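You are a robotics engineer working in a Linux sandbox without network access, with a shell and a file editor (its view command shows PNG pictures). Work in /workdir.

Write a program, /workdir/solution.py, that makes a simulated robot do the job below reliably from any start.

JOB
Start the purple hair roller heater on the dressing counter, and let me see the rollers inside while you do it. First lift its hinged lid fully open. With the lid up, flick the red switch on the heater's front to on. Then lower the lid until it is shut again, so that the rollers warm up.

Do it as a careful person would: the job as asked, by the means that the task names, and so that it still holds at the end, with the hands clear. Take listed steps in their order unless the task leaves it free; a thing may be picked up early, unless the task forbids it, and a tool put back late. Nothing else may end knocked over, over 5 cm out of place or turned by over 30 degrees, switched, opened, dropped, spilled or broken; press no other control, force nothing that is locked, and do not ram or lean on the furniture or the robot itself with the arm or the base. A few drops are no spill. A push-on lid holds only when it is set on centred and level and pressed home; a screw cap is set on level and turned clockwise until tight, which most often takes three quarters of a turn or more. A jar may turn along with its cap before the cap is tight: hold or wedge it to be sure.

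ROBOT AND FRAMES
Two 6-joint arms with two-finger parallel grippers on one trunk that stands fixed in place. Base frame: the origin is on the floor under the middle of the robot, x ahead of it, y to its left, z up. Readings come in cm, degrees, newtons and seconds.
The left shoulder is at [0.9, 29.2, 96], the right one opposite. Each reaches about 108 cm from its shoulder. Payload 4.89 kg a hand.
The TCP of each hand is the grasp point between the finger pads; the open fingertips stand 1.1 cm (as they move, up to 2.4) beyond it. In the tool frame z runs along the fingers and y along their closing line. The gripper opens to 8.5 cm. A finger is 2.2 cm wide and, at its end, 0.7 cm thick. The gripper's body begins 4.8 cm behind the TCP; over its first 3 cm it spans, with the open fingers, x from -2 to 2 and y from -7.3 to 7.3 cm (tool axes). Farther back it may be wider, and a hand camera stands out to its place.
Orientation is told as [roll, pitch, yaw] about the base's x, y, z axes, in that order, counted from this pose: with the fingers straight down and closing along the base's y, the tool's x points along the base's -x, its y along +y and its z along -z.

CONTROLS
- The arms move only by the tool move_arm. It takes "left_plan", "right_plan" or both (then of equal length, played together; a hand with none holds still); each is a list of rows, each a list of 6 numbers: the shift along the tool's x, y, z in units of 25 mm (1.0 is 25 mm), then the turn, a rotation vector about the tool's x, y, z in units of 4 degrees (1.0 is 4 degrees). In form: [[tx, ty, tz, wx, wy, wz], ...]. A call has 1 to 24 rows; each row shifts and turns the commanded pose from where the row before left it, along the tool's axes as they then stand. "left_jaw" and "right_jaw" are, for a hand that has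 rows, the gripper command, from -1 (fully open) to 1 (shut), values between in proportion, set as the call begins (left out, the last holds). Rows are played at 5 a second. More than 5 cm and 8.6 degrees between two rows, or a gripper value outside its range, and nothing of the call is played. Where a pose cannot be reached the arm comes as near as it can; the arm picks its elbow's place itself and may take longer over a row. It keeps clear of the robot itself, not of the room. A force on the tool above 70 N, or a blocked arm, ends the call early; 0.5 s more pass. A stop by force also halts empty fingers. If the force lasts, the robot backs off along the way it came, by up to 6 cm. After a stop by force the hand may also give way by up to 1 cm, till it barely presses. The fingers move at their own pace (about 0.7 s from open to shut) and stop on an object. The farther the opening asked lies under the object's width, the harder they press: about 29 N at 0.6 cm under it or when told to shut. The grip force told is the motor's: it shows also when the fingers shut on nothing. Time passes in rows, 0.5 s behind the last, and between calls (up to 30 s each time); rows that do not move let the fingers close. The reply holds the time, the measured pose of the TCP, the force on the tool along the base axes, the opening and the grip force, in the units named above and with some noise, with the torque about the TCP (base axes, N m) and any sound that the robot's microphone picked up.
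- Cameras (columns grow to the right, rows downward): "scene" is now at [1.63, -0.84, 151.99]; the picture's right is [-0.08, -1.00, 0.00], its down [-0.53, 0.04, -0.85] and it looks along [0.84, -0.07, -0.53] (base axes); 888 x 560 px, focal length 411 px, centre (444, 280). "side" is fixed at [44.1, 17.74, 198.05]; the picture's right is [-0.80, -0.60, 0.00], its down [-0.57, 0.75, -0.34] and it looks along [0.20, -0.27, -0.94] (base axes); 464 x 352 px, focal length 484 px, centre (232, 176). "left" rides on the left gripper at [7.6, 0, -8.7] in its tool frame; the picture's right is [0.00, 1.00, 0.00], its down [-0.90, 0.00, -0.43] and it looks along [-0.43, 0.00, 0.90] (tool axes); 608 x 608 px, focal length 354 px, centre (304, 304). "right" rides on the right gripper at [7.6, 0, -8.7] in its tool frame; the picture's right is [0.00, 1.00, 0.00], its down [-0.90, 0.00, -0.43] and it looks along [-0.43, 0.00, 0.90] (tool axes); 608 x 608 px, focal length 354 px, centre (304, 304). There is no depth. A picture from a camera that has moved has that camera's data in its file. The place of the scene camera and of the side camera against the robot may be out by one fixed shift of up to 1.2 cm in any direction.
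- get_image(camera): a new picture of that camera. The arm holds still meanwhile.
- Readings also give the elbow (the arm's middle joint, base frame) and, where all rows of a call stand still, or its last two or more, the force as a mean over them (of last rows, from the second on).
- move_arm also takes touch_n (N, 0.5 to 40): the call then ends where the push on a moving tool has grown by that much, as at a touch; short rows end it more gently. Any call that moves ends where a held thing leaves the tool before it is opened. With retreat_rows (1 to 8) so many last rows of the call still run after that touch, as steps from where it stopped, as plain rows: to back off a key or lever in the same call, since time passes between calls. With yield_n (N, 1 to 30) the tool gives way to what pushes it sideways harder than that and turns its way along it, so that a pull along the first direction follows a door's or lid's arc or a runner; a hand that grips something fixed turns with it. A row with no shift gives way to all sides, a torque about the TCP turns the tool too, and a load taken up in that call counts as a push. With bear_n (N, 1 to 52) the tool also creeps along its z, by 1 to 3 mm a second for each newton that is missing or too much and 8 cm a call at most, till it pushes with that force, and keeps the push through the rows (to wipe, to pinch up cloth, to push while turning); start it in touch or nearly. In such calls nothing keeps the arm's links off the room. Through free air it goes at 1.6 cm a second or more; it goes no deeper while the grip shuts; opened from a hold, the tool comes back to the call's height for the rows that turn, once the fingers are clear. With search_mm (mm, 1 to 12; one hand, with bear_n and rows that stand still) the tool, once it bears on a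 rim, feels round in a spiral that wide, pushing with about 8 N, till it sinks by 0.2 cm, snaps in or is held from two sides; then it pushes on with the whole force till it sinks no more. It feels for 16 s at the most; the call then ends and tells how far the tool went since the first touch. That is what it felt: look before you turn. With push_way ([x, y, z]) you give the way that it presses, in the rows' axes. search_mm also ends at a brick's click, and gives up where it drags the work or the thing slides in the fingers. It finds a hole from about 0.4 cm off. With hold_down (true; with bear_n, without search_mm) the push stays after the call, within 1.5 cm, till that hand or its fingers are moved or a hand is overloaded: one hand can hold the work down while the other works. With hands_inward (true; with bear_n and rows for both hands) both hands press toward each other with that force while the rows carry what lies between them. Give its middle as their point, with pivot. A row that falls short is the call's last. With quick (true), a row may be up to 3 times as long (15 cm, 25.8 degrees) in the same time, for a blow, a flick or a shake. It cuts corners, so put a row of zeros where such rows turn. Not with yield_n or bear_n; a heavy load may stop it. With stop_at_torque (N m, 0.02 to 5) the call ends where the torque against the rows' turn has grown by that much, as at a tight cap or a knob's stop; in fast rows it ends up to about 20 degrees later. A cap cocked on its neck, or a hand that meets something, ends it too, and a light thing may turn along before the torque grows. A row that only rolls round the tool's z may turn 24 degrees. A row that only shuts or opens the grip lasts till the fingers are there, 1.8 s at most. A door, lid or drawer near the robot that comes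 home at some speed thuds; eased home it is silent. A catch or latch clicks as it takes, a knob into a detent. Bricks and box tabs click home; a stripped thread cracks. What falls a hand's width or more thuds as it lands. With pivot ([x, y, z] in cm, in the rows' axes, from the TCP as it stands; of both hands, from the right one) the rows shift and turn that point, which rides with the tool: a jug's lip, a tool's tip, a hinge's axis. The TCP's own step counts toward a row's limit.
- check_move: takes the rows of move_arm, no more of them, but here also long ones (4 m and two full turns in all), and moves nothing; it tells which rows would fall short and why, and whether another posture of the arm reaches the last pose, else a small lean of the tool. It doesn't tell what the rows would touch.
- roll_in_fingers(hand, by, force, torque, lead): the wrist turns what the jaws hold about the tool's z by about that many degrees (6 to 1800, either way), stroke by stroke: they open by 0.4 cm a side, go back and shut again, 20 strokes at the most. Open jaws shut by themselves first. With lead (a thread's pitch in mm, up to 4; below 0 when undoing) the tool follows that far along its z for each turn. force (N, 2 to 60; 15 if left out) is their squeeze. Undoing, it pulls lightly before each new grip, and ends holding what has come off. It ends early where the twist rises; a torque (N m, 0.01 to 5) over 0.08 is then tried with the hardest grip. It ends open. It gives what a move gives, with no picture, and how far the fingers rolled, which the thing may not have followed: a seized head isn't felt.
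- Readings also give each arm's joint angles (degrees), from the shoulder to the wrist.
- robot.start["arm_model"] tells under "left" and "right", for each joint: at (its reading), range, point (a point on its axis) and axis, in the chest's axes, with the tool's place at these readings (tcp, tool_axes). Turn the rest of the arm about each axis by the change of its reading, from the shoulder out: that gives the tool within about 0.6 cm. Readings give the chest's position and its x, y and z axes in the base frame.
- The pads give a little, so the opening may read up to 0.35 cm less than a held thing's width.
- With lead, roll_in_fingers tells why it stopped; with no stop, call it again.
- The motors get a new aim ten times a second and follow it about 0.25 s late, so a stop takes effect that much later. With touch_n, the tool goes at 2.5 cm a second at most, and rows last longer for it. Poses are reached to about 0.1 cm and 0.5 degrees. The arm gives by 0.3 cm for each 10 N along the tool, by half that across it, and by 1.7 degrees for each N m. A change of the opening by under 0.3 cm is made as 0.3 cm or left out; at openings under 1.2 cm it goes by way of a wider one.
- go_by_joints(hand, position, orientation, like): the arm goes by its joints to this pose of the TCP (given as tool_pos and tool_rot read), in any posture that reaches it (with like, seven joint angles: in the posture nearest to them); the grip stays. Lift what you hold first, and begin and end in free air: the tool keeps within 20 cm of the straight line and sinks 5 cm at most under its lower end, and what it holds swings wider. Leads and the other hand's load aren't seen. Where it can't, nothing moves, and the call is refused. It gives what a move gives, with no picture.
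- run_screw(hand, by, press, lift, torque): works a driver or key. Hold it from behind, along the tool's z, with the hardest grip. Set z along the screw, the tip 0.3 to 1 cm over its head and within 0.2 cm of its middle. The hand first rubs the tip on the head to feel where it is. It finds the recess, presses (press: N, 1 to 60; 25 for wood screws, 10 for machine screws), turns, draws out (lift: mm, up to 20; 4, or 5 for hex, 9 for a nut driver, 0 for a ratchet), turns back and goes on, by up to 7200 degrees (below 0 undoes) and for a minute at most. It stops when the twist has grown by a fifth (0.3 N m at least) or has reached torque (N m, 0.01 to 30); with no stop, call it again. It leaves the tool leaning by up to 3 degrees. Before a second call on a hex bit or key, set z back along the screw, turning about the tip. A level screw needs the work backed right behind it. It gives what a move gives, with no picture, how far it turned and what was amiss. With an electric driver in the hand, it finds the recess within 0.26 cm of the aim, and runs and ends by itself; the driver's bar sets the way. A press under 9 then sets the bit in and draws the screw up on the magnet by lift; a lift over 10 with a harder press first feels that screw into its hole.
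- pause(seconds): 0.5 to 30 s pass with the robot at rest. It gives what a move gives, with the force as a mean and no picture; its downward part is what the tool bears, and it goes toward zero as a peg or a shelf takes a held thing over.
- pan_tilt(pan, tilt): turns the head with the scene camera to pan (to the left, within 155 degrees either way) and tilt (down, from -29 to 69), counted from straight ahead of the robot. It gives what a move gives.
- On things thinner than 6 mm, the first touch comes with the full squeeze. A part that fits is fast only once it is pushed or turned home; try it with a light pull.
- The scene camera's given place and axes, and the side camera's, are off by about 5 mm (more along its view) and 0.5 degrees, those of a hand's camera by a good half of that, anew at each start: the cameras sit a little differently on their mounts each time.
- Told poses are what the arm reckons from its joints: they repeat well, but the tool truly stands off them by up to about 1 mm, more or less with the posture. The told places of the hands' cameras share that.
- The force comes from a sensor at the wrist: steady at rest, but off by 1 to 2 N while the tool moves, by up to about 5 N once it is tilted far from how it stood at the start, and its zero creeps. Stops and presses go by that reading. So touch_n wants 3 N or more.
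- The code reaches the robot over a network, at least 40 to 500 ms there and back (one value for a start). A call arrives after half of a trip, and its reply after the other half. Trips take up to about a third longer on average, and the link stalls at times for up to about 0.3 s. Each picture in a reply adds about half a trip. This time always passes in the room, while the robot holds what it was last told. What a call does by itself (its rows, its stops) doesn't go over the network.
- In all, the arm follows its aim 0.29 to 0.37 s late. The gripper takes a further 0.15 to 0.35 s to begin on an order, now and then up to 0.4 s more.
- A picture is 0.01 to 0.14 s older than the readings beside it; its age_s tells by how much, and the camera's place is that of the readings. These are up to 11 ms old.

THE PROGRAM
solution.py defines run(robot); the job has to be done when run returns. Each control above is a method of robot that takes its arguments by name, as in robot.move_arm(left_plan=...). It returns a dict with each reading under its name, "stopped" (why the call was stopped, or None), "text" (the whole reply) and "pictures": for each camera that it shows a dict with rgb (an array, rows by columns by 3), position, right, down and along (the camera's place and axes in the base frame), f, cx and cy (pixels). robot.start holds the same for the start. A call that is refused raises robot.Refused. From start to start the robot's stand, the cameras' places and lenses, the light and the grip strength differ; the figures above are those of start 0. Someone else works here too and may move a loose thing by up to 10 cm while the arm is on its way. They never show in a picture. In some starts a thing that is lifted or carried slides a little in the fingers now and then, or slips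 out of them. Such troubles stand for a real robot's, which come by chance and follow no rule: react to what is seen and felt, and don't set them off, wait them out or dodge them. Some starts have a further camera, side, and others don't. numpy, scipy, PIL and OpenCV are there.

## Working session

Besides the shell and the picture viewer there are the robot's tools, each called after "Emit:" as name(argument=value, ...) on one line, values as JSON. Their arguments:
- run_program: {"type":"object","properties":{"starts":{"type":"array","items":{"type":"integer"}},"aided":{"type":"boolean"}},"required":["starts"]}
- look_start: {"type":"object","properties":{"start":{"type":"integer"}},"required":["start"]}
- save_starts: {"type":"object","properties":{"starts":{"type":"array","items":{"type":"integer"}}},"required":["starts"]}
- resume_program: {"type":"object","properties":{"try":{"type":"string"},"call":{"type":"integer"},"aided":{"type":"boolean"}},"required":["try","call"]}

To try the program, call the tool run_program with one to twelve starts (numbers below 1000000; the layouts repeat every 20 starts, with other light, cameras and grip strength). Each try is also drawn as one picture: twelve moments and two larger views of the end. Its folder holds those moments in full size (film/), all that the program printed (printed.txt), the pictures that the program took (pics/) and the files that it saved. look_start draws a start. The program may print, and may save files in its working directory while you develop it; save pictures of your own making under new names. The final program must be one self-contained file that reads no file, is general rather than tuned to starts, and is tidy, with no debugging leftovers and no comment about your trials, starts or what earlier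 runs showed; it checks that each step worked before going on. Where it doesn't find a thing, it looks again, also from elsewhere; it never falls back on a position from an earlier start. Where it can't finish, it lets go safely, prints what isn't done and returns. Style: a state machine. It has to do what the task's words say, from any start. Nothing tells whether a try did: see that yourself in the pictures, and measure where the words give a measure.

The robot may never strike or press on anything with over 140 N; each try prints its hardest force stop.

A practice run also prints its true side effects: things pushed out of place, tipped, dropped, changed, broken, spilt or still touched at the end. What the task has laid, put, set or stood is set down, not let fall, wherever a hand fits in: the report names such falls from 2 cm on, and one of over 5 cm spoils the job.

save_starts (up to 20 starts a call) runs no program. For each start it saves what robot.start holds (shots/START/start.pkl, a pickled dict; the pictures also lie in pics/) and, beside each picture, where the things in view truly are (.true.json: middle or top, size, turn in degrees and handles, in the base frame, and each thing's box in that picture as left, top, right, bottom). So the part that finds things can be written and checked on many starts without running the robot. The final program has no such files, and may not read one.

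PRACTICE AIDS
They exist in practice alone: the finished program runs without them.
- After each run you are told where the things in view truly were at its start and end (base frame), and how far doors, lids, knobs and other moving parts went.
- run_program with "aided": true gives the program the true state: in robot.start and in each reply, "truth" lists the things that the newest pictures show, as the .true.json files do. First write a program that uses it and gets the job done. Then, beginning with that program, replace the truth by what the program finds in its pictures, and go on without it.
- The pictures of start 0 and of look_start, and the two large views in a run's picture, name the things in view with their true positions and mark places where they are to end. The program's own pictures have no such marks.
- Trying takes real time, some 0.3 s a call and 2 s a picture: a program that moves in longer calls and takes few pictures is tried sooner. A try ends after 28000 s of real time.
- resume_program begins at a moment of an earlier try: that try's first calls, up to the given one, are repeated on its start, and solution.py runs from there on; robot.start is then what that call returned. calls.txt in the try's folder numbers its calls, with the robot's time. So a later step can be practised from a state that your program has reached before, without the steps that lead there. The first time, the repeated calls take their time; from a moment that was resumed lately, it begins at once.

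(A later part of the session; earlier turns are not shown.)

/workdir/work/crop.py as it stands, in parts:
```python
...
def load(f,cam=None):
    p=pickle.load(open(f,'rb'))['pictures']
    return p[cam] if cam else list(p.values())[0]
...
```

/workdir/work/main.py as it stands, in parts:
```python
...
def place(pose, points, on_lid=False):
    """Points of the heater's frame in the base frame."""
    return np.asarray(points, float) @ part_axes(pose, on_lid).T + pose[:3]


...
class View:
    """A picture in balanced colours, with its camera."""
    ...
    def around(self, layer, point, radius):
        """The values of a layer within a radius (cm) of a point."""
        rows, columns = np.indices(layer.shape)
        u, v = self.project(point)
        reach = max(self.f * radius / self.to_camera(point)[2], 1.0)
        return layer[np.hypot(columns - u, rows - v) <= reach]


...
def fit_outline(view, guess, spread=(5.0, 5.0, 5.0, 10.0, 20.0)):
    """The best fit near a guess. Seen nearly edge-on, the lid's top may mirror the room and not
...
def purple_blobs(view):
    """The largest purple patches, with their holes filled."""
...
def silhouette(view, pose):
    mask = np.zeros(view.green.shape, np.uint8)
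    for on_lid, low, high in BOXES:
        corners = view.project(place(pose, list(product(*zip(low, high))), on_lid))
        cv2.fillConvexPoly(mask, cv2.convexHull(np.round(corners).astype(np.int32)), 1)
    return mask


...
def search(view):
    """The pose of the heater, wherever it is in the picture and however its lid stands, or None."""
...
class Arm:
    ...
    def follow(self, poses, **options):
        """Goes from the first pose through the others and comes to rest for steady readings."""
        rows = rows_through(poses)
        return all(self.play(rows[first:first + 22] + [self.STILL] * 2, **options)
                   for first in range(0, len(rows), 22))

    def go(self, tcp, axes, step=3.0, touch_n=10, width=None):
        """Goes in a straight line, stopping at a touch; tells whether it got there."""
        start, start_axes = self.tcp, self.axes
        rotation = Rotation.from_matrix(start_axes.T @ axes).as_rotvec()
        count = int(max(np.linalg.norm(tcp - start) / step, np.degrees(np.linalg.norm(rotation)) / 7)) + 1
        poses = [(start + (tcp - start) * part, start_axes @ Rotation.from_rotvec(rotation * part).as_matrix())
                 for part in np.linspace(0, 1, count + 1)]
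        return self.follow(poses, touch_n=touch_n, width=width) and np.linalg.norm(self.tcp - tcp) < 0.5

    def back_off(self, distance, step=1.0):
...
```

```bash
cd /workdir; python3 - <<'E'
s=open('work/main.py').read()
a='''        return self.follow(poses, touch_n=touch_n, width=width) and np.linalg.norm(self.tcp - tcp) < 0.5
'''
b='''        untouched = self.follow(poses, touch_n=touch_n, width=width)
        return np.linalg.norm(self.tcp - tcp) < (0.5 if untouched else 0.3)
'''
assert a in s
open('work/main.py','w').write(s.replace(a,b))
E
cp work/main.py solution.py; python3 -c "import solution"; sed -n '1,52p;325,640p' solution.py
```

```text
"""Starts the hair roller heater: lid fully open, red switch on, lid shut again.

Lengths are in cm, angles in degrees, forces in N. The heater's own frame has its origin in
the middle of the hinge, x toward its back, y to the left and z up. A heater pose is the
array [x, y, z, yaw, lid angle] in the base frame.
"""
from collections import Counter
from itertools import product

import cv2
import numpy as np
from scipy.ndimage import gaussian_filter1d
from scipy.optimize import least_squares
from scipy.spatial.transform import Rotation

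# The heater's shape, as boxes: (part of the lid?, low corner, high corner) with the lid shut.
YAW, LID = 3, 4
BODY = (False, (-17.0, -11.85, -11.7), (-0.1, 11.85, -5.3))
BACK_WALL = (False, (-1.2, -11.3, -5.3), (-0.2, 11.3, -0.45))
LID_TOP = (True, (-17.1, -12.0, -0.25), (-0.1, 12.0, 0.05))
LID_FRONT = (True, (-17.1, -12.0, -5.05), (-16.8, 12.0, 0.05))
LID_LEFT = (True, (-17.1, 11.7, -5.05), (-0.1, 12.0, 0.05))
LID_RIGHT = (True, (-17.1, -12.0, -5.05), (-0.1, -11.7, 0.05))
LID_TAB = (True, (-18.75, -2.0, -4.6), (-17.1, 2.0, -4.0))
BOXES = [BODY, BACK_WALL, LID_TOP, LID_FRONT, LID_LEFT, LID_RIGHT, LID_TAB]
TAB = np.array([-18.25, 0.0, -4.3])         # where the pads pinch the tab
TAB_WIDTH = 4.0
ROCKER = np.array([-17.1, -7.5, -8.8])      # the switch's pivot
ROCKER_FACE = 0.8                           # how far it stands out
ROCKER_WIDTH = 1.4
ROCKER_THROW = 22.0                         # a little short of its whole way from off to on
LAMP = np.array([-17.15, -4.5, -8.2])       # glows while the heater is on
LID_OPEN, LID_SHUT = 100.0, 0.0
LID_TOLERANCE = 2.0

# The hand, in the tool frame.
JAW_OPEN = 8.5
PAD = np.array([-0.15, 0.0, 1.87])          # the spot of the pads that holds the tab
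FINGER_TIP = np.array([1.1, 0.0, 2.4])      # upper corner of the nearly shut fingers' ends

# Places of the TCP to look from, in the heater's frame.
SURVEY_PLACES = [(-32.6, 0, 24.8), (-40, 0, 30), (-38, 0, 16), (-36, 9, 27), (-36, -9, 27)]
FRONT_PLACE = (-28.3, 0, 4.7)
LOOK_PITCH = 40.0
HEAD_SWEEP = [(0, 35), (30, 35), (-30, 35), (0, 15), (0, 55), (65, 35), (-65, 35)]

MAX_VISITS = 20                             # of any one state


# ---------------------------------------------------------------------------- geometry

def turn(axis, degrees):

        shift = least_squares(lambda trial: np.append(misses(trial), trial), shift,
                              loss=loss, f_scale=max(1, reach / 8)).x
    return shift, np.sum(abs(misses(shift)) < 1.5) / len(seen)


# ---------------------------------------------------------------------------- the arm

def rows_through(poses):
    """Rows for move_arm that lead from the first pose through the others."""
    rows = []
    for (tcp, axes), (next_tcp, next_axes) in zip(poses, poses[1:]):
        rotation = Rotation.from_matrix(axes.T @ next_axes).as_rotvec(degrees=True)
        rows.append([*(axes.T @ (next_tcp - tcp) / 2.5).tolist(), *(rotation / 4).tolist()])
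    return rows


class Arm:
    """One arm with its hand camera. Moves take poses (TCP, tool axes) in the base frame."""

    STILL = [0.0] * 6

    def __init__(self, robot, side):
        self.robot, self.side, self.reply = robot, side, robot.start
        self.home = self.tcp
        self.shift, self.shift_share = np.zeros(3), 0.0

    def reading(self, name):
        return np.array(self.reply[f"{self.side}_{name}"], float)

    @property
    def tcp(self):
        return self.reading("tool_pos")

    @property
    def axes(self):
        return turn("xyz", self.reading("tool_rot")) @ np.diag([-1.0, 1.0, -1.0])

    @property
    def force(self):
        return self.reading("contact_force")

    @property
    def width(self):
        return float(self.reading("grip_width"))

    def play(self, rows, width=None, **options):
        """Plays rows; tells whether they ran to their end."""
        if width is not None:
            options[f"{self.side}_jaw"] = 1 - 2 * width / JAW_OPEN
        self.reply = self.robot.move_arm(**{f"{self.side}_plan": rows}, **options)
        return not self.reply["stopped"]

    def follow(self, poses, **options):
        """Goes from the first pose through the others and comes to rest for steady readings."""
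        rows = rows_through(poses)
        return all(self.play(rows[first:first + 22] + [self.STILL] * 2, **options)
                   for first in range(0, len(rows), 22))

    def go(self, tcp, axes, step=3.0, touch_n=10, width=None):
        """Goes in a straight line, stopping at a touch; tells whether it got there."""
        start, start_axes = self.tcp, self.axes
        rotation = Rotation.from_matrix(start_axes.T @ axes).as_rotvec()
        count = int(max(np.linalg.norm(tcp - start) / step, np.degrees(np.linalg.norm(rotation)) / 7)) + 1
        poses = [(start + (tcp - start) * part, start_axes @ Rotation.from_rotvec(rotation * part).as_matrix())
                 for part in np.linspace(0, 1, count + 1)]
        untouched = self.follow(poses, touch_n=touch_n, width=width)
        return np.linalg.norm(self.tcp - tcp) < (0.5 if untouched else 0.3)

    def back_off(self, distance, step=1.0):
        return self.go(self.tcp - distance * self.axes[:, 2], self.axes, step)

    def set_jaws(self, width):
        self.play([self.STILL] * 5, width)

    def roll_half_turn(self):
        """Brings the camera to the far side of the hand, the way round that the wrist allows."""
        way = 1 if self.reading("joint angles")[-1] * (1 if self.side == "left" else -1) > 0 else -1
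        return self.play([[0, 0, 0, 0, 0, way * 22.5 / 4]] * 8)

    def look(self):
        """A view from the hand; with open fingers it also corrects the camera's place."""
        view = View(self.robot.get_image(camera=self.side)["pictures"][self.side])
        if self.width > JAW_OPEN - 0.2 and self.shift_share < 0.9:
            shift, share = camera_shift(view, self.tcp, self.axes, self.width)
            if share > max(self.shift_share, 0.6):
                self.shift, self.shift_share = shift, share
        view.origin += self.shift @ view.axes
        return view


# ---------------------------------------------------------------------------- the job

class Job:
    """The state machine. Each state is a method that returns the next one, or None at the end."""

    def __init__(self, robot):
        self.robot = robot
        self.arms = {side: Arm(robot, side) for side in ("left", "right")}
        self.arm = None             # the one that does the work
        self.heater = None          # pose, as last seen
        self.hands_raised = False
        self.opened = False         # the lid was seen fully open
        self.on = False             # the lamp was seen to glow
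        self.finished = False
        self.at_heater = False      # the fingers are on it or just in front of it
        self.free_force = None      # the force reading just before a grip

    def run(self):
        state, visits = self.find, Counter()
        while state:
            visits[state] += 1
            if visits[state] > MAX_VISITS:
                print(f"Giving up: too many attempts at '{state.__name__}'.")
                break
            try:
                state = state()
            except self.robot.Refused as refusal:
                print(f"Giving up: a move was refused ({refusal}).")
                break
        if not self.finished:
            self.let_go()
        self.report()

    # -- poses and checks

    @property
    def lid_goal(self):
        return LID_SHUT if self.on and self.opened else LID_OPEN

    def lid_is(self, angle):
        return abs(self.heater[LID] - angle) < LID_TOLERANCE

    def holds(self, width):
        return abs(self.arm.width - width) < 0.4

    def looking_pose(self, where):
        return place(self.heater, where), hand_axes(LOOK_PITCH, self.heater[YAW])

    def tab_pose(self, angle, back=0.0, give=0.0):
        """The hand on the tab at this lid angle. The tab swivels between the pads as the lid turns."""
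        axes = hand_axes(np.interp(angle, (LID_SHUT, LID_OPEN), (34, 45)), self.heater[YAW])
        return place(with_lid(self.heater, angle), TAB + give, True) - axes @ (PAD + [0, 0, back]), axes

    def switch_pose(self, out, up=-1.0, pitch=67.0, tilt=0.0):
        """The hand with its finger tips so far out from and above the rocker's pivot, and then
        tilted about it. Steep fingers down at its lower end have all its height between the pads."""
        axes = hand_axes(pitch + tilt, self.heater[YAW])
        return place(self.heater, ROCKER + turn("y", tilt) @ [-out, 0, up]) - axes @ FINGER_TIP, axes

    def track(self, with_switch=False):
        """Looks from close by and refines the heater's pose. Gives the view, or None where the
        heater is not where it was."""
        view = self.arm.look()
        pose, share = fit_outline(view, self.heater, spread=(0.1, 0.1, 0.1, 0.3, 0.3))
        if (share > 0.3 and (abs(pose - self.heater) < (1.0, 1.0, 1.0, 3.0, 3.0)).all()
                and any(explains(view, blob, pose) for blob in purple_blobs(view)[:1])
                and (not with_switch or shows_switch(view, pose))):
            self.heater = pose
            return view
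        print("The heater is not where it was; looking again.")
        return None

    def withdraw(self):
        if self.at_heater:
            self.arm.back_off(3, step=0.6)
            self.arm.back_off(5, step=2.5)
            self.at_heater = False

    def let_go(self):
        if self.at_heater:
            try:
                self.arm.set_jaws(min(self.arm.width + 2, JAW_OPEN))
                self.withdraw()
            except self.robot.Refused:
                print("The hand could not be drawn back.")

    def report(self):
        if self.finished:
            print("Done: the lid was opened, the heater switched on and the lid shut again.")
        elif self.heater is None:
            print("Not done: the heater was not found.")
        else:
            steps = {"opening the lid fully": self.opened, "switching on": self.on, "shutting the lid": False}
            print("Not done: " + ", ".join(step for step, done in steps.items() if not done) + ".")

    # -- states

    def find(self):
        """Finds the heater with the head camera, turning the head until it shows."""
        for head in [None] + HEAD_SWEEP:
            if head:
                self.robot.pan_tilt(pan=head[0], tilt=head[1])
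            pose = search(View(self.robot.get_image(camera="scene")["pictures"]["scene"]))
            if pose is not None:
                self.heater = pose
                return self.survey if self.arm else self.prepare
        print("The heater does not show from the head.")
        return None if self.hands_raised else self.raise_hands

    def raise_hands(self):
        """Lifts the hands out of the head's line of sight."""
        for arm in self.arms.values():
            arm.go(arm.tcp + [0, 0, 10], arm.axes)
        self.hands_raised = True
        return self.find

    def prepare(self):
        """Moves the farther hand aside and turns the nearer one's camera up."""
        work, idle = ("left", "right") if self.heater[1] > 0 else ("right", "left")
        self.arm, other = self.arms[work], self.arms[idle]
        other.go(other.tcp + [0, 15 if idle == "left" else -15, 0], other.axes)
        return self.survey if self.arm.roll_half_turn() else None

    def survey(self):
        """Sees the whole heater from above its front and picks the next step from its lid."""
        self.withdraw()
        for where in SURVEY_PLACES:
            self.arm.go(*self.looking_pose(where), width=JAW_OPEN)
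            pose = search(self.arm.look())
            if pose is not None:
                self.heater = pose
                self.opened |= self.lid_is(LID_OPEN)
                print(f"The lid stands at {pose[LID]:.1f} degrees.")
                return self.read_lamp if self.lid_is(self.lid_goal) else self.reach_tab
        self.arm.go(self.arm.home, self.arm.axes)
        return self.find

    def reach_tab(self):
        """Brings the open fingers to both sides of the tab, looking again on the way."""
        for back in (8, 3):
            if not (self.arm.go(*self.tab_pose(self.heater[LID], back), width=TAB_WIDTH + 2.5) and self.track()):
                return self.survey
        self.at_heater = True
        arrived = self.arm.go(*self.tab_pose(self.heater[LID]), step=0.3, touch_n=4)
        return self.grip if arrived else self.survey

    def grip(self):
        self.free_force = self.arm.force
        self.arm.set_jaws(TAB_WIDTH - 0.5)
        return self.swing if self.holds(TAB_WIDTH) else self.release

    def swing(self):
        """Leads the lid round its hinge in short arcs that get slower toward the end. After each
        the hand gives way to what it feels across the arc, so that the heater is not dragged."""
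        angle, goal, give, spoke = self.heater[LID], self.lid_goal, np.zeros(3), unit(TAB)
        while angle != goal:
            load = (self.arm.force - self.free_force) @ part_axes(with_lid(self.heater, angle), True)
            if not self.holds(TAB_WIDTH) or np.linalg.norm(load) > 20:
                print("The lid does not follow the hand; letting go.")
                break
            left = abs(goal - angle)
            next_angle = goal if left <= 2 else angle + np.sign(goal - angle) * min(8, left * 0.6)
            next_give = give + np.clip(0.015 * (spoke * (spoke @ load) + [0, load[1], 0]), -0.15, 0.15)
            count = 9 if next_angle == goal else 5
            arc = zip(np.linspace(angle, next_angle, count), np.linspace(give, next_give, count))
            if not self.arm.follow([self.tab_pose(a, give=g) for a, g in arc]):
                break
            angle, give = next_angle, next_give
        self.heater[LID] = angle
        return self.release

    def release(self):
        self.arm.set_jaws(TAB_WIDTH + 2.5)
        return self.survey

    def read_lamp(self):
        """Looks at the heater's front, with the lid just seen fully open or shut."""
        shut = self.lid_is(LID_SHUT)
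        self.arm.go(*self.looking_pose(FRONT_PLACE), width=JAW_OPEN)
        view = self.track(with_switch=True)
        if not view:
            return self.survey
        self.on = lamp_glows(view, self.heater)
        print(f"The lamp is {'on' if self.on else 'off'}.")
        if self.on:
            return self.leave if shut else self.survey
        return self.survey if shut else self.reach_switch

    def reach_switch(self):
        """Brings the finger tips to both sides of the rocker, looking again on the way."""
        arrived = self.arm.go(*self.switch_pose(4, 3, pitch=45), width=ROCKER_WIDTH + 1.6)
        if not (arrived and self.track(with_switch=True)):
            return self.survey
        self.at_heater = True
        arrived = (self.arm.go(*self.switch_pose(ROCKER_FACE + 0.8), step=0.8, touch_n=6)
                   and self.arm.go(*self.switch_pose(0.1), step=0.15, touch_n=3))
        return self.flick if arrived else self.survey

    def flick(self):
        """Pinches the rocker and tips it over about its pivot. A push would shove the loose
        heater away before a stiff switch gave in."""
        self.arm.set_jaws(0.0)
        if self.holds(ROCKER_WIDTH):
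            self.arm.follow([self.switch_pose(0.1, tilt=tilt) for tilt in np.linspace(0, ROCKER_THROW, 9)])
        self.arm.set_jaws(ROCKER_WIDTH + 1.6)
        self.withdraw()
        return self.read_lamp

    def leave(self):
        self.finished = True
        self.arm.go(*self.looking_pose(SURVEY_PLACES[0]))
        return None


def run(robot):
    Job(robot).run()
```

```bash
cd /workdir; python3 - <<'E'
s=open('work/main.py').read()
a='''# The heater's shape, as boxes: (part of the lid?, low corner, high corner) with the lid shut.
YAW, LID = 3, 4
'''
b='''YAW, LID = 3, 4                             # their places in a heater pose

# The heater's shape, as boxes: (part of the lid?, low corner, high corner) with the lid shut.
'''
assert a in s
open('work/main.py','w').write(s.replace(a,b))
E
cp work/main.py solution.py
cat > work/t15.py <<'E'
import sys,json,glob,numpy as np,cv2
sys.path.insert(0,'/workdir/work')
import main as M
from PIL import Image
np.set_printoptions(precision=2,suppress=True,linewidth=200)
for d in sys.argv[1:]:
    F=sorted(glob.glob(d+'/pics/*_left.json'))[1:]
    if len(F)!=12: print(d,len(F)); continue
    x=None; row=[]; lamp=[]; red=[]; cov=[]
    for k,f in enumerate(F):
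        pic=json.load(open(f)); pic['rgb']=np.array(Image.open(f[:-4]+'png').convert('RGB')); v=M.View(pic)
        if k in(0,3,7,10): x=M.search(v); sh=M.fit_outline(v,x)[1]
        else: x,sh=M.fit_outline(v,x,(.1,.1,.1,.3,.3))
        row.append(sh); b=M.purple_blobs(v)[0]
        cov.append(cv2.dilate(M.silhouette(v,x),np.ones((7,7)))[b*v.purple>0].mean())
        if k in(4,6,11): lamp.append(v.around(v.green,M.place(x,M.LAMP),.4).max())
        if k in(0,3,4,5,6,7,10,11): red.append(v.around(v.red,M.place(x,M.ROCKER-[.8,0,0]),1.2).mean())
    print(d[-8:],'share',np.array(row),'lamp',np.array(lamp),'red min %.2f'%min(red),'cov min %.3f'%min(cov))
E
python3 work/t15.py runs/021_*
```

```text
start100 share [0.93 0.88 0.85 0.76 0.81 0.9  0.8  0.77 0.55 0.69 0.91 0.87] lamp [0.44 1.37 1.38] red min 0.28 cov min 0.999
start101 share [0.93 0.88 0.77 0.79 0.79 0.91 0.78 0.77 0.65 0.8  0.92 0.9 ] lamp [0.33 1.45 1.3 ] red min 0.27 cov min 0.998
start102 share [0.9  0.88 0.84 0.78 0.82 0.88 0.8  0.78 0.57 0.74 0.92 0.88] lamp [0.47 1.33 1.39] red min 0.25 cov min 0.999
start103 share [0.88 0.88 0.86 0.73 0.8  0.87 0.77 0.71 0.53 0.79 0.89 0.87] lamp [0.37 1.31 1.32] red min 0.26 cov min 0.999
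start104 share [0.93 0.88 0.86 0.77 0.82 0.9  0.83 0.77 0.6  0.71 0.92 0.87] lamp [0.38 1.52 1.56] red min 0.26 cov min 0.999
start105 share [0.94 0.85 0.81 0.8  0.83 0.89 0.82 0.79 0.58 0.84 0.9  0.88] lamp [0.43 1.17 1.18] red min 0.24 cov min 0.998
start106 share [0.9  0.88 0.88 0.76 0.78 0.87 0.81 0.78 0.45 0.82 0.9  0.89] lamp [0.43 1.25 1.35] red min 0.28 cov min 0.999
start107 share [0.92 0.87 0.86 0.78 0.82 0.89 0.8  0.76 0.61 0.82 0.9  0.9 ] lamp [0.5  1.45 1.42] red min 0.28 cov min 0.999
runs/021_start108 15
start109 share [0.93 0.88 0.85 0.77 0.79 0.89 0.79 0.72 0.56 0.74 0.92 0.87] lamp [0.4  1.26 1.27] red min 0.22 cov min 0.999
start110 share [0.94 0.88 0.87 0.78 0.82 0.89 0.84 0.78 0.6  0.81 0.93 0.9 ] lamp [0.3  1.47 1.52] red min 0.26 cov min 0.998
start111 share [0.94 0.86 0.86 0.76 0.82 0.88 0.8  0.76 0.56 0.83 0.93 0.89] lamp [0.33 1.34 1.37] red min 0.23 cov min 0.999
```

Emit:
run_program(starts=[1212,2313,3414,4515,5616,6717,7818,8919,9020,10121,11222,12323])

```text
start 1212: the program ran to its end; ended at 230 s after 73 calls; force stops 0; side effects: none; picture: runs/024_start1212/film.png
truly, at the start (base frame, cm): roller heater lid middle [81.4, 5.0, 102.7], turned to -0.0 degrees (shut 0.0, open 100.0); roller heater switch middle [74.1, -2.5, 94.9], turned to -12.0 degrees (shut -12.0, open 12.0)
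truly, at the end (base frame, cm): roller heater lid middle [81.4, 5.0, 102.7], turned to -0.0 degrees (shut 0.0, open 100.0); roller heater switch middle [74.1, -2.5, 95.1], turned to 12.0 degrees (shut -12.0, open 12.0); green hot roller middle [66.0, 5.0, 94.4], turned 0.0 degrees; yellow hot roller middle [66.0, 12.0, 94.4], turned -30.0 degrees; roller heater middle [83.0, 5.0, 97.2], turned -90.0 degrees; wax tin bail middle [60.0, -25.5, 96.8], turned to 90.0 degrees (shut 90.0, open 0.0)
truly, parts that move: roller heater lid turns from 0 (shut) to 100 (open) degrees: -0 at the start, -0 to 100 on the way, -0 at the end; roller heater switch turns from -12 (shut) to 12 (open) degrees: -12 at the start, -12 to 12 on the way, 12 at the end; wax tin bail turns from 90 (shut) to 0 (open) degrees: 90 at the start, 90 to 90 on the way, 90 at the end; wax warmer dial turns from 0 (shut) to 140 (open) degrees: 0 at the start, 0 to 0 on the way, 0 at the end; curlers drawer slides from 0 (shut) to 350 (open) mm: 0 at the start, 0 to 0 on the way, 0 at the end
The lid stands at 0.2 degrees.
The lid stands at 99.7 degrees.
The lamp is off.
The lamp is on.
The lid stands at 99.7 degrees.
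The lid stands at 0.3 degrees.
The lamp is on.
Done: the lid was opened, the heater switched on and the lid shut again.

start 2313: the program ran to its end; ended at 235 s after 73 calls; force stops 0; side effects: none; picture: runs/024_start2313/film.png
truly, at the start (base frame, cm): roller heater lid middle [81.4, 5.0, 102.7], turned to -0.0 degrees (shut 0.0, open 100.0); roller heater switch middle [74.1, -2.5, 94.9], turned to -12.0 degrees (shut -12.0, open 12.0)
truly, at the end (base frame, cm): roller heater lid middle [81.4, 5.0, 102.7], turned to -0.0 degrees (shut 0.0, open 100.0); roller heater switch middle [74.1, -2.5, 95.1], turned to 12.0 degrees (shut -12.0, open 12.0); green hot roller middle [66.0, 5.0, 94.4], turned 0.0 degrees; yellow hot roller middle [66.0, 12.0, 94.4], turned -30.0 degrees; roller heater middle [83.0, 5.0, 97.2], turned -90.0 degrees; wax tin bail middle [60.0, -25.5, 96.8], turned to 90.0 degrees (shut 90.0, open 0.0)
truly, parts that move: roller heater lid turns from 0 (shut) to 100 (open) degrees: -0 at the start, -0 to 100 on the way, -0 at the end; roller heater switch turns from -12 (shut) to 12 (open) degrees: -12 at the start, -12 to 12 on the way, 12 at the end; wax tin bail turns from 90 (shut) to 0 (open) degrees: 90 at the start, 90 to 90 on the way, 90 at the end; wax warmer dial turns from 0 (shut) to 140 (open) degrees: 0 at the start, 0 to 0 on the way, 0 at the end; curlers drawer slides from 0 (shut) to 350 (open) mm: 0 at the start, 0 to 0 on the way, 0 at the end
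The lid stands at 0.2 degrees.
The lid stands at 99.2 degrees.
The lamp is off.
The lamp is on.
The lid stands at 99.3 degrees.
The lid stands at 0.2 degrees.
The lamp is on.
Done: the lid was opened, the heater switched on and the lid shut again.

start 3414: the program ran to its end; ended at 237 s after 73 calls; force stops 0; side effects: none; picture: runs/024_start3414/film.png
truly, at the start (base frame, cm): roller heater lid middle [81.4, 5.0, 102.7], turned to -0.0 degrees (shut 0.0, open 100.0); roller heater switch middle [74.1, -2.5, 94.9], turned to -12.0 degrees (shut -12.0, open 12.0)
truly, at the end (base frame, cm): roller heater lid middle [81.4, 5.0, 102.7], turned to -0.0 degrees (shut 0.0, open 100.0); roller heater switch middle [74.1, -2.5, 95.1], turned to 12.0 degrees (shut -12.0, open 12.0); green hot roller middle [66.0, 5.0, 94.4], turned 0.0 degrees; yellow hot roller middle [66.0, 12.0, 94.4], turned -30.0 degrees; roller heater middle [83.0, 5.0, 97.2], turned -90.0 degrees; wax tin bail middle [60.0, -25.5, 96.8], turned to 90.0 degrees (shut 90.0, open 0.0)
truly, parts that move: roller heater lid turns from 0 (shut) to 100 (open) degrees: -0 at the start, -0 to 100 on the way, -0 at the end; roller heater switch turns from -12 (shut) to 12 (open) degrees: -12 at the start, -12 to 12 on the way, 12 at the end; wax tin bail turns from 90 (shut) to 0 (open) degrees: 90 at the start, 90 to 90 on the way, 90 at the end; wax warmer dial turns from 0 (shut) to 140 (open) degrees: 0 at the start, 0 to 0 on the way, 0 at the end; curlers drawer slides from 0 (shut) to 350 (open) mm: 0 at the start, 0 to 0 on the way, 0 at the end
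The lid stands at 0.6 degrees.
The lid stands at 99.7 degrees.
The lamp is off.
The lamp is on.
The lid stands at 99.7 degrees.
The lid stands at 0.5 degrees.
The lamp is on.
Done: the lid was opened, the heater switched on and the lid shut again.

start 4515: the program ran to its end; ended at 249 s after 73 calls; force stops 0; side effects: none; picture: runs/024_start4515/film.png
truly, at the start (base frame, cm): roller heater lid middle [81.4, 5.0, 102.7], turned to -0.0 degrees (shut 0.0, open 100.0); roller heater switch middle [74.1, -2.5, 94.9], turned to -12.0 degrees (shut -12.0, open 12.0); wax tin bail middle [60.0, -25.5, 96.8], turned to 90.0 degrees (shut 90.0, open 0.0)
truly, at the end (base frame, cm): roller heater lid middle [81.4, 5.0, 102.7], turned to -0.0 degrees (shut 0.0, open 100.0); roller heater switch middle [74.1, -2.5, 95.1], turned to 12.0 degrees (shut -12.0, open 12.0); green hot roller middle [66.0, 5.0, 94.4], turned 0.0 degrees; yellow hot roller middle [66.0, 12.0, 94.4], turned -30.0 degrees; roller heater middle [83.0, 5.0, 97.2], turned -90.0 degrees; wax tin bail middle [60.0, -25.5, 96.8], turned to 90.0 degrees (shut 90.0, open 0.0)
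truly, parts that move: roller heater lid turns from 0 (shut) to 100 (open) degrees: -0 at the start, -0 to 100 on the way, -0 at the end; roller heater switch turns from -12 (shut) to 12 (open) degrees: -12 at the start, -12 to 12 on the way, 12 at the end; wax tin bail turns from 90 (shut) to 0 (open) degrees: 90 at the start, 90 to 90 on the way, 90 at the end; wax warmer dial turns from 0 (shut) to 140 (open) degrees: 0 at the start, 0 to 0 on the way, 0 at the end; curlers drawer slides from 0 (shut) to 350 (open) mm: 0 at the start, 0 to 0 on the way, 0 at the end
The lid stands at 0.4 degrees.
The lid stands at 99.5 degrees.
The lamp is off.
The lamp is on.
The lid stands at 99.5 degrees.
The lid stands at 0.4 degrees.
The lamp is on.
Done: the lid was opened, the heater switched on and the lid shut again.

start 5616: the program ran to its end; ended at 251 s after 73 calls; force stops 0; side effects: none; picture: runs/024_start5616/film.png
truly, at the start (base frame, cm): roller heater lid middle [81.4, 5.0, 102.7], turned to -0.0 degrees (shut 0.0, open 100.0); roller heater switch middle [74.1, -2.5, 94.9], turned to -12.0 degrees (shut -12.0, open 12.0)
truly, at the end (base frame, cm): roller heater lid middle [81.4, 5.0, 102.7], turned to -0.0 degrees (shut 0.0, open 100.0); roller heater switch middle [74.1, -2.5, 95.1], turned to 12.0 degrees (shut -12.0, open 12.0); green hot roller middle [66.0, 5.0, 94.4], turned 0.0 degrees; yellow hot roller middle [66.0, 12.0, 94.4], turned -30.0 degrees; roller heater middle [83.0, 5.0, 97.2], turned -90.0 degrees; wax tin bail middle [60.0, -25.5, 96.8], turned to 90.0 degrees (shut 90.0, open 0.0)
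truly, parts that move: roller heater lid turns from 0 (shut) to 100 (open) degrees: -0 at the start, -0 to 100 on the way, -0 at the end; roller heater switch turns from -12 (shut) to 12 (open) degrees: -12 at the start, -12 to 12 on the way, 12 at the end; wax tin bail turns from 90 (shut) to 0 (open) degrees: 90 at the start, 90 to 90 on the way, 90 at the end; wax warmer dial turns from 0 (shut) to 140 (open) degrees: 0 at the start, 0 to 0 on the way, 0 at the end; curlers drawer slides from 0 (shut) to 350 (open) mm: 0 at the start, 0 to 0 on the way, 0 at the end
The lid stands at 0.2 degrees.
The lid stands at 99.6 degrees.
The lamp is off.
The lamp is on.
The lid stands at 99.6 degrees.
The lid stands at 0.2 degrees.
The lamp is on.
Done: the lid was opened, the heater switched on and the lid shut again.

start 6717: the program ran to its end; ended at 231 s after 73 calls; force stops 0; side effects: none; picture: runs/024_start6717/film.png
truly, at the start (base frame, cm): roller heater lid middle [81.4, 5.0, 102.7], turned to -0.0 degrees (shut 0.0, open 100.0); roller heater switch middle [74.1, -2.5, 94.9], turned to -12.0 degrees (shut -12.0, open 12.0)
truly, at the end (base frame, cm): roller heater lid middle [81.4, 5.0, 102.7], turned to -0.0 degrees (shut 0.0, open 100.0); roller heater switch middle [74.1, -2.5, 95.1], turned to 12.0 degrees (shut -12.0, open 12.0); green hot roller middle [66.0, 5.0, 94.4], turned 0.0 degrees; yellow hot roller middle [66.0, 12.0, 94.4], turned -30.0 degrees; roller heater middle [83.0, 5.0, 97.2], turned -90.0 degrees; wax tin bail middle [60.0, -25.5, 96.8], turned to 90.0 degrees (shut 90.0, open 0.0)
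truly, parts that move: roller heater lid turns from 0 (shut) to 100 (open) degrees: -0 at the start, -0 to 100 on the way, -0 at the end; roller heater switch turns from -12 (shut) to 12 (open) degrees: -12 at the start, -12 to 12 on the way, 12 at the end; wax tin bail turns from 90 (shut) to 0 (open) degrees: 90 at the start, 90 to 90 on the way, 90 at the end; wax warmer dial turns from 0 (shut) to 140 (open) degrees: 0 at the start, 0 to 0 on the way, 0 at the end; curlers drawer slides from 0 (shut) to 350 (open) mm: 0 at the start, 0 to 0 on the way, 0 at the end
The lid stands at 0.1 degrees.
The lid stands at 99.6 degrees.
The lamp is off.
The lamp is on.
The lid stands at 99.6 degrees.
The lid stands at 0.1 degrees.
The lamp is on.
Done: the lid was opened, the heater switched on and the lid shut again.

start 7818: the program ran to its end; ended at 247 s after 73 calls; force stops 0; side effects: none; picture: runs/024_start7818/film.png
truly, at the start (base frame, cm): roller heater lid middle [81.4, 5.0, 102.7], turned to -0.0 degrees (shut 0.0, open 100.0); roller heater switch middle [74.1, -2.5, 94.9], turned to -12.0 degrees (shut -12.0, open 12.0)
truly, at the end (base frame, cm): roller heater lid middle [81.4, 5.0, 102.7], turned to -0.0 degrees (shut 0.0, open 100.0); roller heater switch middle [74.1, -2.5, 95.1], turned to 12.0 degrees (shut -12.0, open 12.0); green hot roller middle [66.0, 5.0, 94.4], turned 0.0 degrees; yellow hot roller middle [66.0, 12.0, 94.4], turned -30.0 degrees; roller heater middle [83.0, 5.0, 97.2], turned -90.0 degrees; wax tin bail middle [60.0, -25.5, 96.8], turned to 90.0 degrees (shut 90.0, open 0.0)
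truly, parts that move: roller heater lid turns from 0 (shut) to 100 (open) degrees: -0 at the start, -0 to 100 on the way, -0 at the end; roller heater switch turns from -12 (shut) to 12 (open) degrees: -12 at the start, -12 to 12 on the way, 12 at the end; wax tin bail turns from 90 (shut) to 0 (open) degrees: 90 at the start, 90 to 90 on the way, 90 at the end; wax warmer dial turns from 0 (shut) to 140 (open) degrees: 0 at the start, 0 to 0 on the way, 0 at the end; curlers drawer slides from 0 (shut) to 350 (open) mm: 0 at the start, 0 to 0 on the way, 0 at the end
The lid stands at -0.1 degrees.
The lid stands at 99.5 degrees.
The lamp is off.
The lamp is on.
The lid stands at 99.4 degrees.
The lid stands at 0.0 degrees.
The lamp is on.
Done: the lid was opened, the heater switched on and the lid shut again.

start 8919: the program ran to its end; ended at 254 s after 73 calls; force stops 0; side effects: none; picture: runs/024_start8919/film.png
truly, at the start (base frame, cm): roller heater lid middle [81.4, 5.0, 102.7], turned to -0.0 degrees (shut 0.0, open 100.0); roller heater switch middle [74.1, -2.5, 94.9], turned to -12.0 degrees (shut -12.0, open 12.0); wax tin bail middle [60.0, -25.5, 96.8], turned to 90.0 degrees (shut 90.0, open 0.0)
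truly, at the end (base frame, cm): roller heater lid middle [81.4, 5.0, 102.7], turned to -0.0 degrees (shut 0.0, open 100.0); roller heater switch middle [74.1, -2.5, 95.1], turned to 12.0 degrees (shut -12.0, open 12.0); green hot roller middle [66.0, 5.0, 94.4], turned 0.0 degrees; yellow hot roller middle [66.0, 12.0, 94.4], turned -30.0 degrees; roller heater middle [83.0, 5.0, 97.2], turned -90.0 degrees; wax tin bail middle [60.0, -25.5, 96.8], turned to 90.0 degrees (shut 90.0, open 0.0)
truly, parts that move: roller heater lid turns from 0 (shut) to 100 (open) degrees: -0 at the start, -0 to 100 on the way, -0 at the end; roller heater switch turns from -12 (shut) to 12 (open) degrees: -12 at the start, -12 to 12 on the way, 12 at the end; wax tin bail turns from 90 (shut) to 0 (open) degrees: 90 at the start, 90 to 90 on the way, 90 at the end; wax warmer dial turns from 0 (shut) to 140 (open) degrees: 0 at the start, 0 to 0 on the way, 0 at the end; curlers drawer slides from 0 (shut) to 350 (open) mm: 0 at the start, 0 to 0 on the way, 0 at the end
The lid stands at 0.3 degrees.
The lid stands at 99.9 degrees.
The lamp is off.
The lamp is on.
The lid stands at 99.8 degrees.
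The lid stands at 0.4 degrees.
The lamp is on.
Done: the lid was opened, the heater switched on and the lid shut again.

start 9020: the program ran to its end; ended at 234 s after 74 calls; force stops 0; side effects: none; picture: runs/024_start9020/film.png
truly, at the start (base frame, cm): roller heater lid middle [76.4, 5.0, 102.7], turned to -0.0 degrees (shut 0.0, open 100.0); roller heater switch middle [69.1, -2.5, 94.9], turned to -12.0 degrees (shut -12.0, open 12.0); wax tin bail middle [55.0, -25.5, 96.8], turned to 90.0 degrees (shut 90.0, open 0.0)
truly, at the end (base frame, cm): roller heater lid middle [76.4, 5.0, 102.7], turned to -0.0 degrees (shut 0.0, open 100.0); roller heater switch middle [69.1, -2.5, 95.1], turned to 12.0 degrees (shut -12.0, open 12.0); green hot roller middle [61.0, 5.0, 94.4], turned 0.0 degrees; yellow hot roller middle [61.0, 12.0, 94.4], turned -30.0 degrees; roller heater middle [78.0, 5.0, 97.2], turned -90.0 degrees; wax tin bail middle [55.0, -25.5, 96.8], turned to 90.0 degrees (shut 90.0, open 0.0)
truly, parts that move: roller heater lid turns from 0 (shut) to 100 (open) degrees: -0 at the start, -0 to 100 on the way, -0 at the end; roller heater switch turns from -12 (shut) to 12 (open) degrees: -12 at the start, -12 to 12 on the way, 12 at the end; wax tin bail turns from 90 (shut) to 0 (open) degrees: 90 at the start, 90 to 90 on the way, 90 at the end; wax warmer dial turns from 0 (shut) to 140 (open) degrees: 0 at the start, 0 to 0 on the way, 0 at the end; curlers drawer slides from 0 (shut) to 350 (open) mm: 0 at the start, 0 to 0 on the way, 0 at the end
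The lid stands at 0.6 degrees.
The lid stands at 100.2 degrees.
The lamp is off.
The lamp is on.
The lid stands at 100.3 degrees.
The lid stands at 0.7 degrees.
The lamp is on.
Done: the lid was opened, the heater switched on and the lid shut again.

start 10121: the program ran to its end; ended at 239 s after 73 calls; force stops 0; side effects: none; picture: runs/024_start10121/film.png
truly, at the start (base frame, cm): roller heater lid middle [81.4, 10.0, 102.7], turned to -0.0 degrees (shut 0.0, open 100.0); roller heater switch middle [74.1, 2.5, 94.9], turned to -12.0 degrees (shut -12.0, open 12.0)
truly, at the end (base frame, cm): roller heater lid middle [81.4, 10.0, 102.7], turned to -0.0 degrees (shut 0.0, open 100.0); roller heater switch middle [74.1, 2.5, 95.1], turned to 12.0 degrees (shut -12.0, open 12.0); green hot roller middle [66.0, 10.0, 94.4], turned 0.0 degrees; yellow hot roller middle [66.0, 17.0, 94.4], turned -30.0 degrees; roller heater middle [83.0, 10.0, 97.2], turned -90.0 degrees; wax tin bail middle [60.0, -20.5, 96.8], turned to 90.0 degrees (shut 90.0, open 0.0)
truly, parts that move: roller heater lid turns from 0 (shut) to 100 (open) degrees: -0 at the start, -0 to 100 on the way, -0 at the end; roller heater switch turns from -12 (shut) to 12 (open) degrees: -12 at the start, -12 to 12 on the way, 12 at the end; wax tin bail turns from 90 (shut) to 0 (open) degrees: 90 at the start, 90 to 90 on the way, 90 at the end; wax warmer dial turns from 0 (shut) to 140 (open) degrees: 0 at the start, 0 to 0 on the way, 0 at the end; curlers drawer slides from 0 (shut) to 350 (open) mm: 0 at the start, 0 to 0 on the way, 0 at the end
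The lid stands at 0.6 degrees.
The lid stands at 100.1 degrees.
The lamp is off.
The lamp is on.
The lid stands at 100.0 degrees.
The lid stands at 0.6 degrees.
The lamp is on.
Done: the lid was opened, the heater switched on and the lid shut again.

start 11222: the program ran to its end; ended at 240 s after 73 calls; force stops 0; side effects: none; picture: runs/024_start11222/film.png
truly, at the start (base frame, cm): roller heater lid middle [81.4, 5.0, 102.7], turned to -0.0 degrees (shut 0.0, open 100.0); roller heater switch middle [74.1, -2.5, 94.9], turned to -12.0 degrees (shut -12.0, open 12.0)
truly, at the end (base frame, cm): roller heater lid middle [81.4, 5.0, 102.7], turned to -0.0 degrees (shut 0.0, open 100.0); roller heater switch middle [74.1, -2.5, 95.1], turned to 12.0 degrees (shut -12.0, open 12.0); green hot roller middle [66.0, 5.0, 94.4], turned 0.0 degrees; yellow hot roller middle [66.0, 12.0, 94.4], turned -30.0 degrees; roller heater middle [83.0, 5.0, 97.2], turned -90.0 degrees; wax tin bail middle [60.0, -25.5, 96.8], turned to 90.0 degrees (shut 90.0, open 0.0)
truly, parts that move: roller heater lid turns from 0 (shut) to 100 (open) degrees: -0 at the start, -0 to 100 on the way, -0 at the end; roller heater switch turns from -12 (shut) to 12 (open) degrees: -12 at the start, -12 to 12 on the way, 12 at the end; wax tin bail turns from 90 (shut) to 0 (open) degrees: 90 at the start, 90 to 90 on the way, 90 at the end; wax warmer dial turns from 0 (shut) to 140 (open) degrees: 0 at the start, 0 to 0 on the way, 0 at the end; curlers drawer slides from 0 (shut) to 350 (open) mm: 0 at the start, 0 to 0 on the way, 0 at the end
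The lid stands at 0.4 degrees.
The lid stands at 99.0 degrees.
The lamp is off.
The lamp is on.
The lid stands at 99.0 degrees.
The lid stands at 0.3 degrees.
The lamp is on.
Done: the lid was opened, the heater switched on and the lid shut again.

start 12323: the program ran to its end; ended at 245 s after 73 calls; force stops 0; side effects: none; picture: runs/024_start12323/film.png
truly, at the start (base frame, cm): roller heater lid middle [76.4, 5.0, 102.7], turned to -0.0 degrees (shut 0.0, open 100.0); roller heater switch middle [69.1, -2.5, 94.9], turned to -12.0 degrees (shut -12.0, open 12.0); wax tin bail middle [55.0, -25.5, 96.8], turned to 90.0 degrees (shut 90.0, open 0.0)
truly, at the end (base frame, cm): roller heater lid middle [76.4, 5.0, 102.7], turned to -0.0 degrees (shut 0.0, open 100.0); roller heater switch middle [69.1, -2.5, 95.1], turned to 12.0 degrees (shut -12.0, open 12.0); green hot roller middle [61.0, 5.0, 94.4], turned 0.0 degrees; yellow hot roller middle [61.0, 12.0, 94.4], turned -30.0 degrees; wax tin bail middle [55.0, -25.5, 96.8], turned to 90.0 degrees (shut 90.0, open 0.0); roller heater middle [78.0, 5.0, 97.2], turned -90.0 degrees
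truly, parts that move: roller heater lid turns from 0 (shut) to 100 (open) degrees: -0 at the start, -0 to 100 on the way, -0 at the end; roller heater switch turns from -12 (shut) to 12 (open) degrees: -12 at the start, -12 to 12 on the way, 12 at the end; wax tin bail turns from 90 (shut) to 0 (open) degrees: 90 at the start, 90 to 90 on the way, 90 at the end; wax warmer dial turns from 0 (shut) to 140 (open) degrees: 0 at the start, 0 to 0 on the way, 0 at the end; curlers drawer slides from 0 (shut) to 350 (open) mm: 0 at the start, 0 to 0 on the way, 0 at the end
The lid stands at 0.0 degrees.
The lid stands at 99.5 degrees.
The lamp is off.
The lamp is on.
The lid stands at 99.4 degrees.
The lid stands at 0.1 degrees.
The lamp is on.
Done: the lid was opened, the heater switched on and the lid shut again.
```

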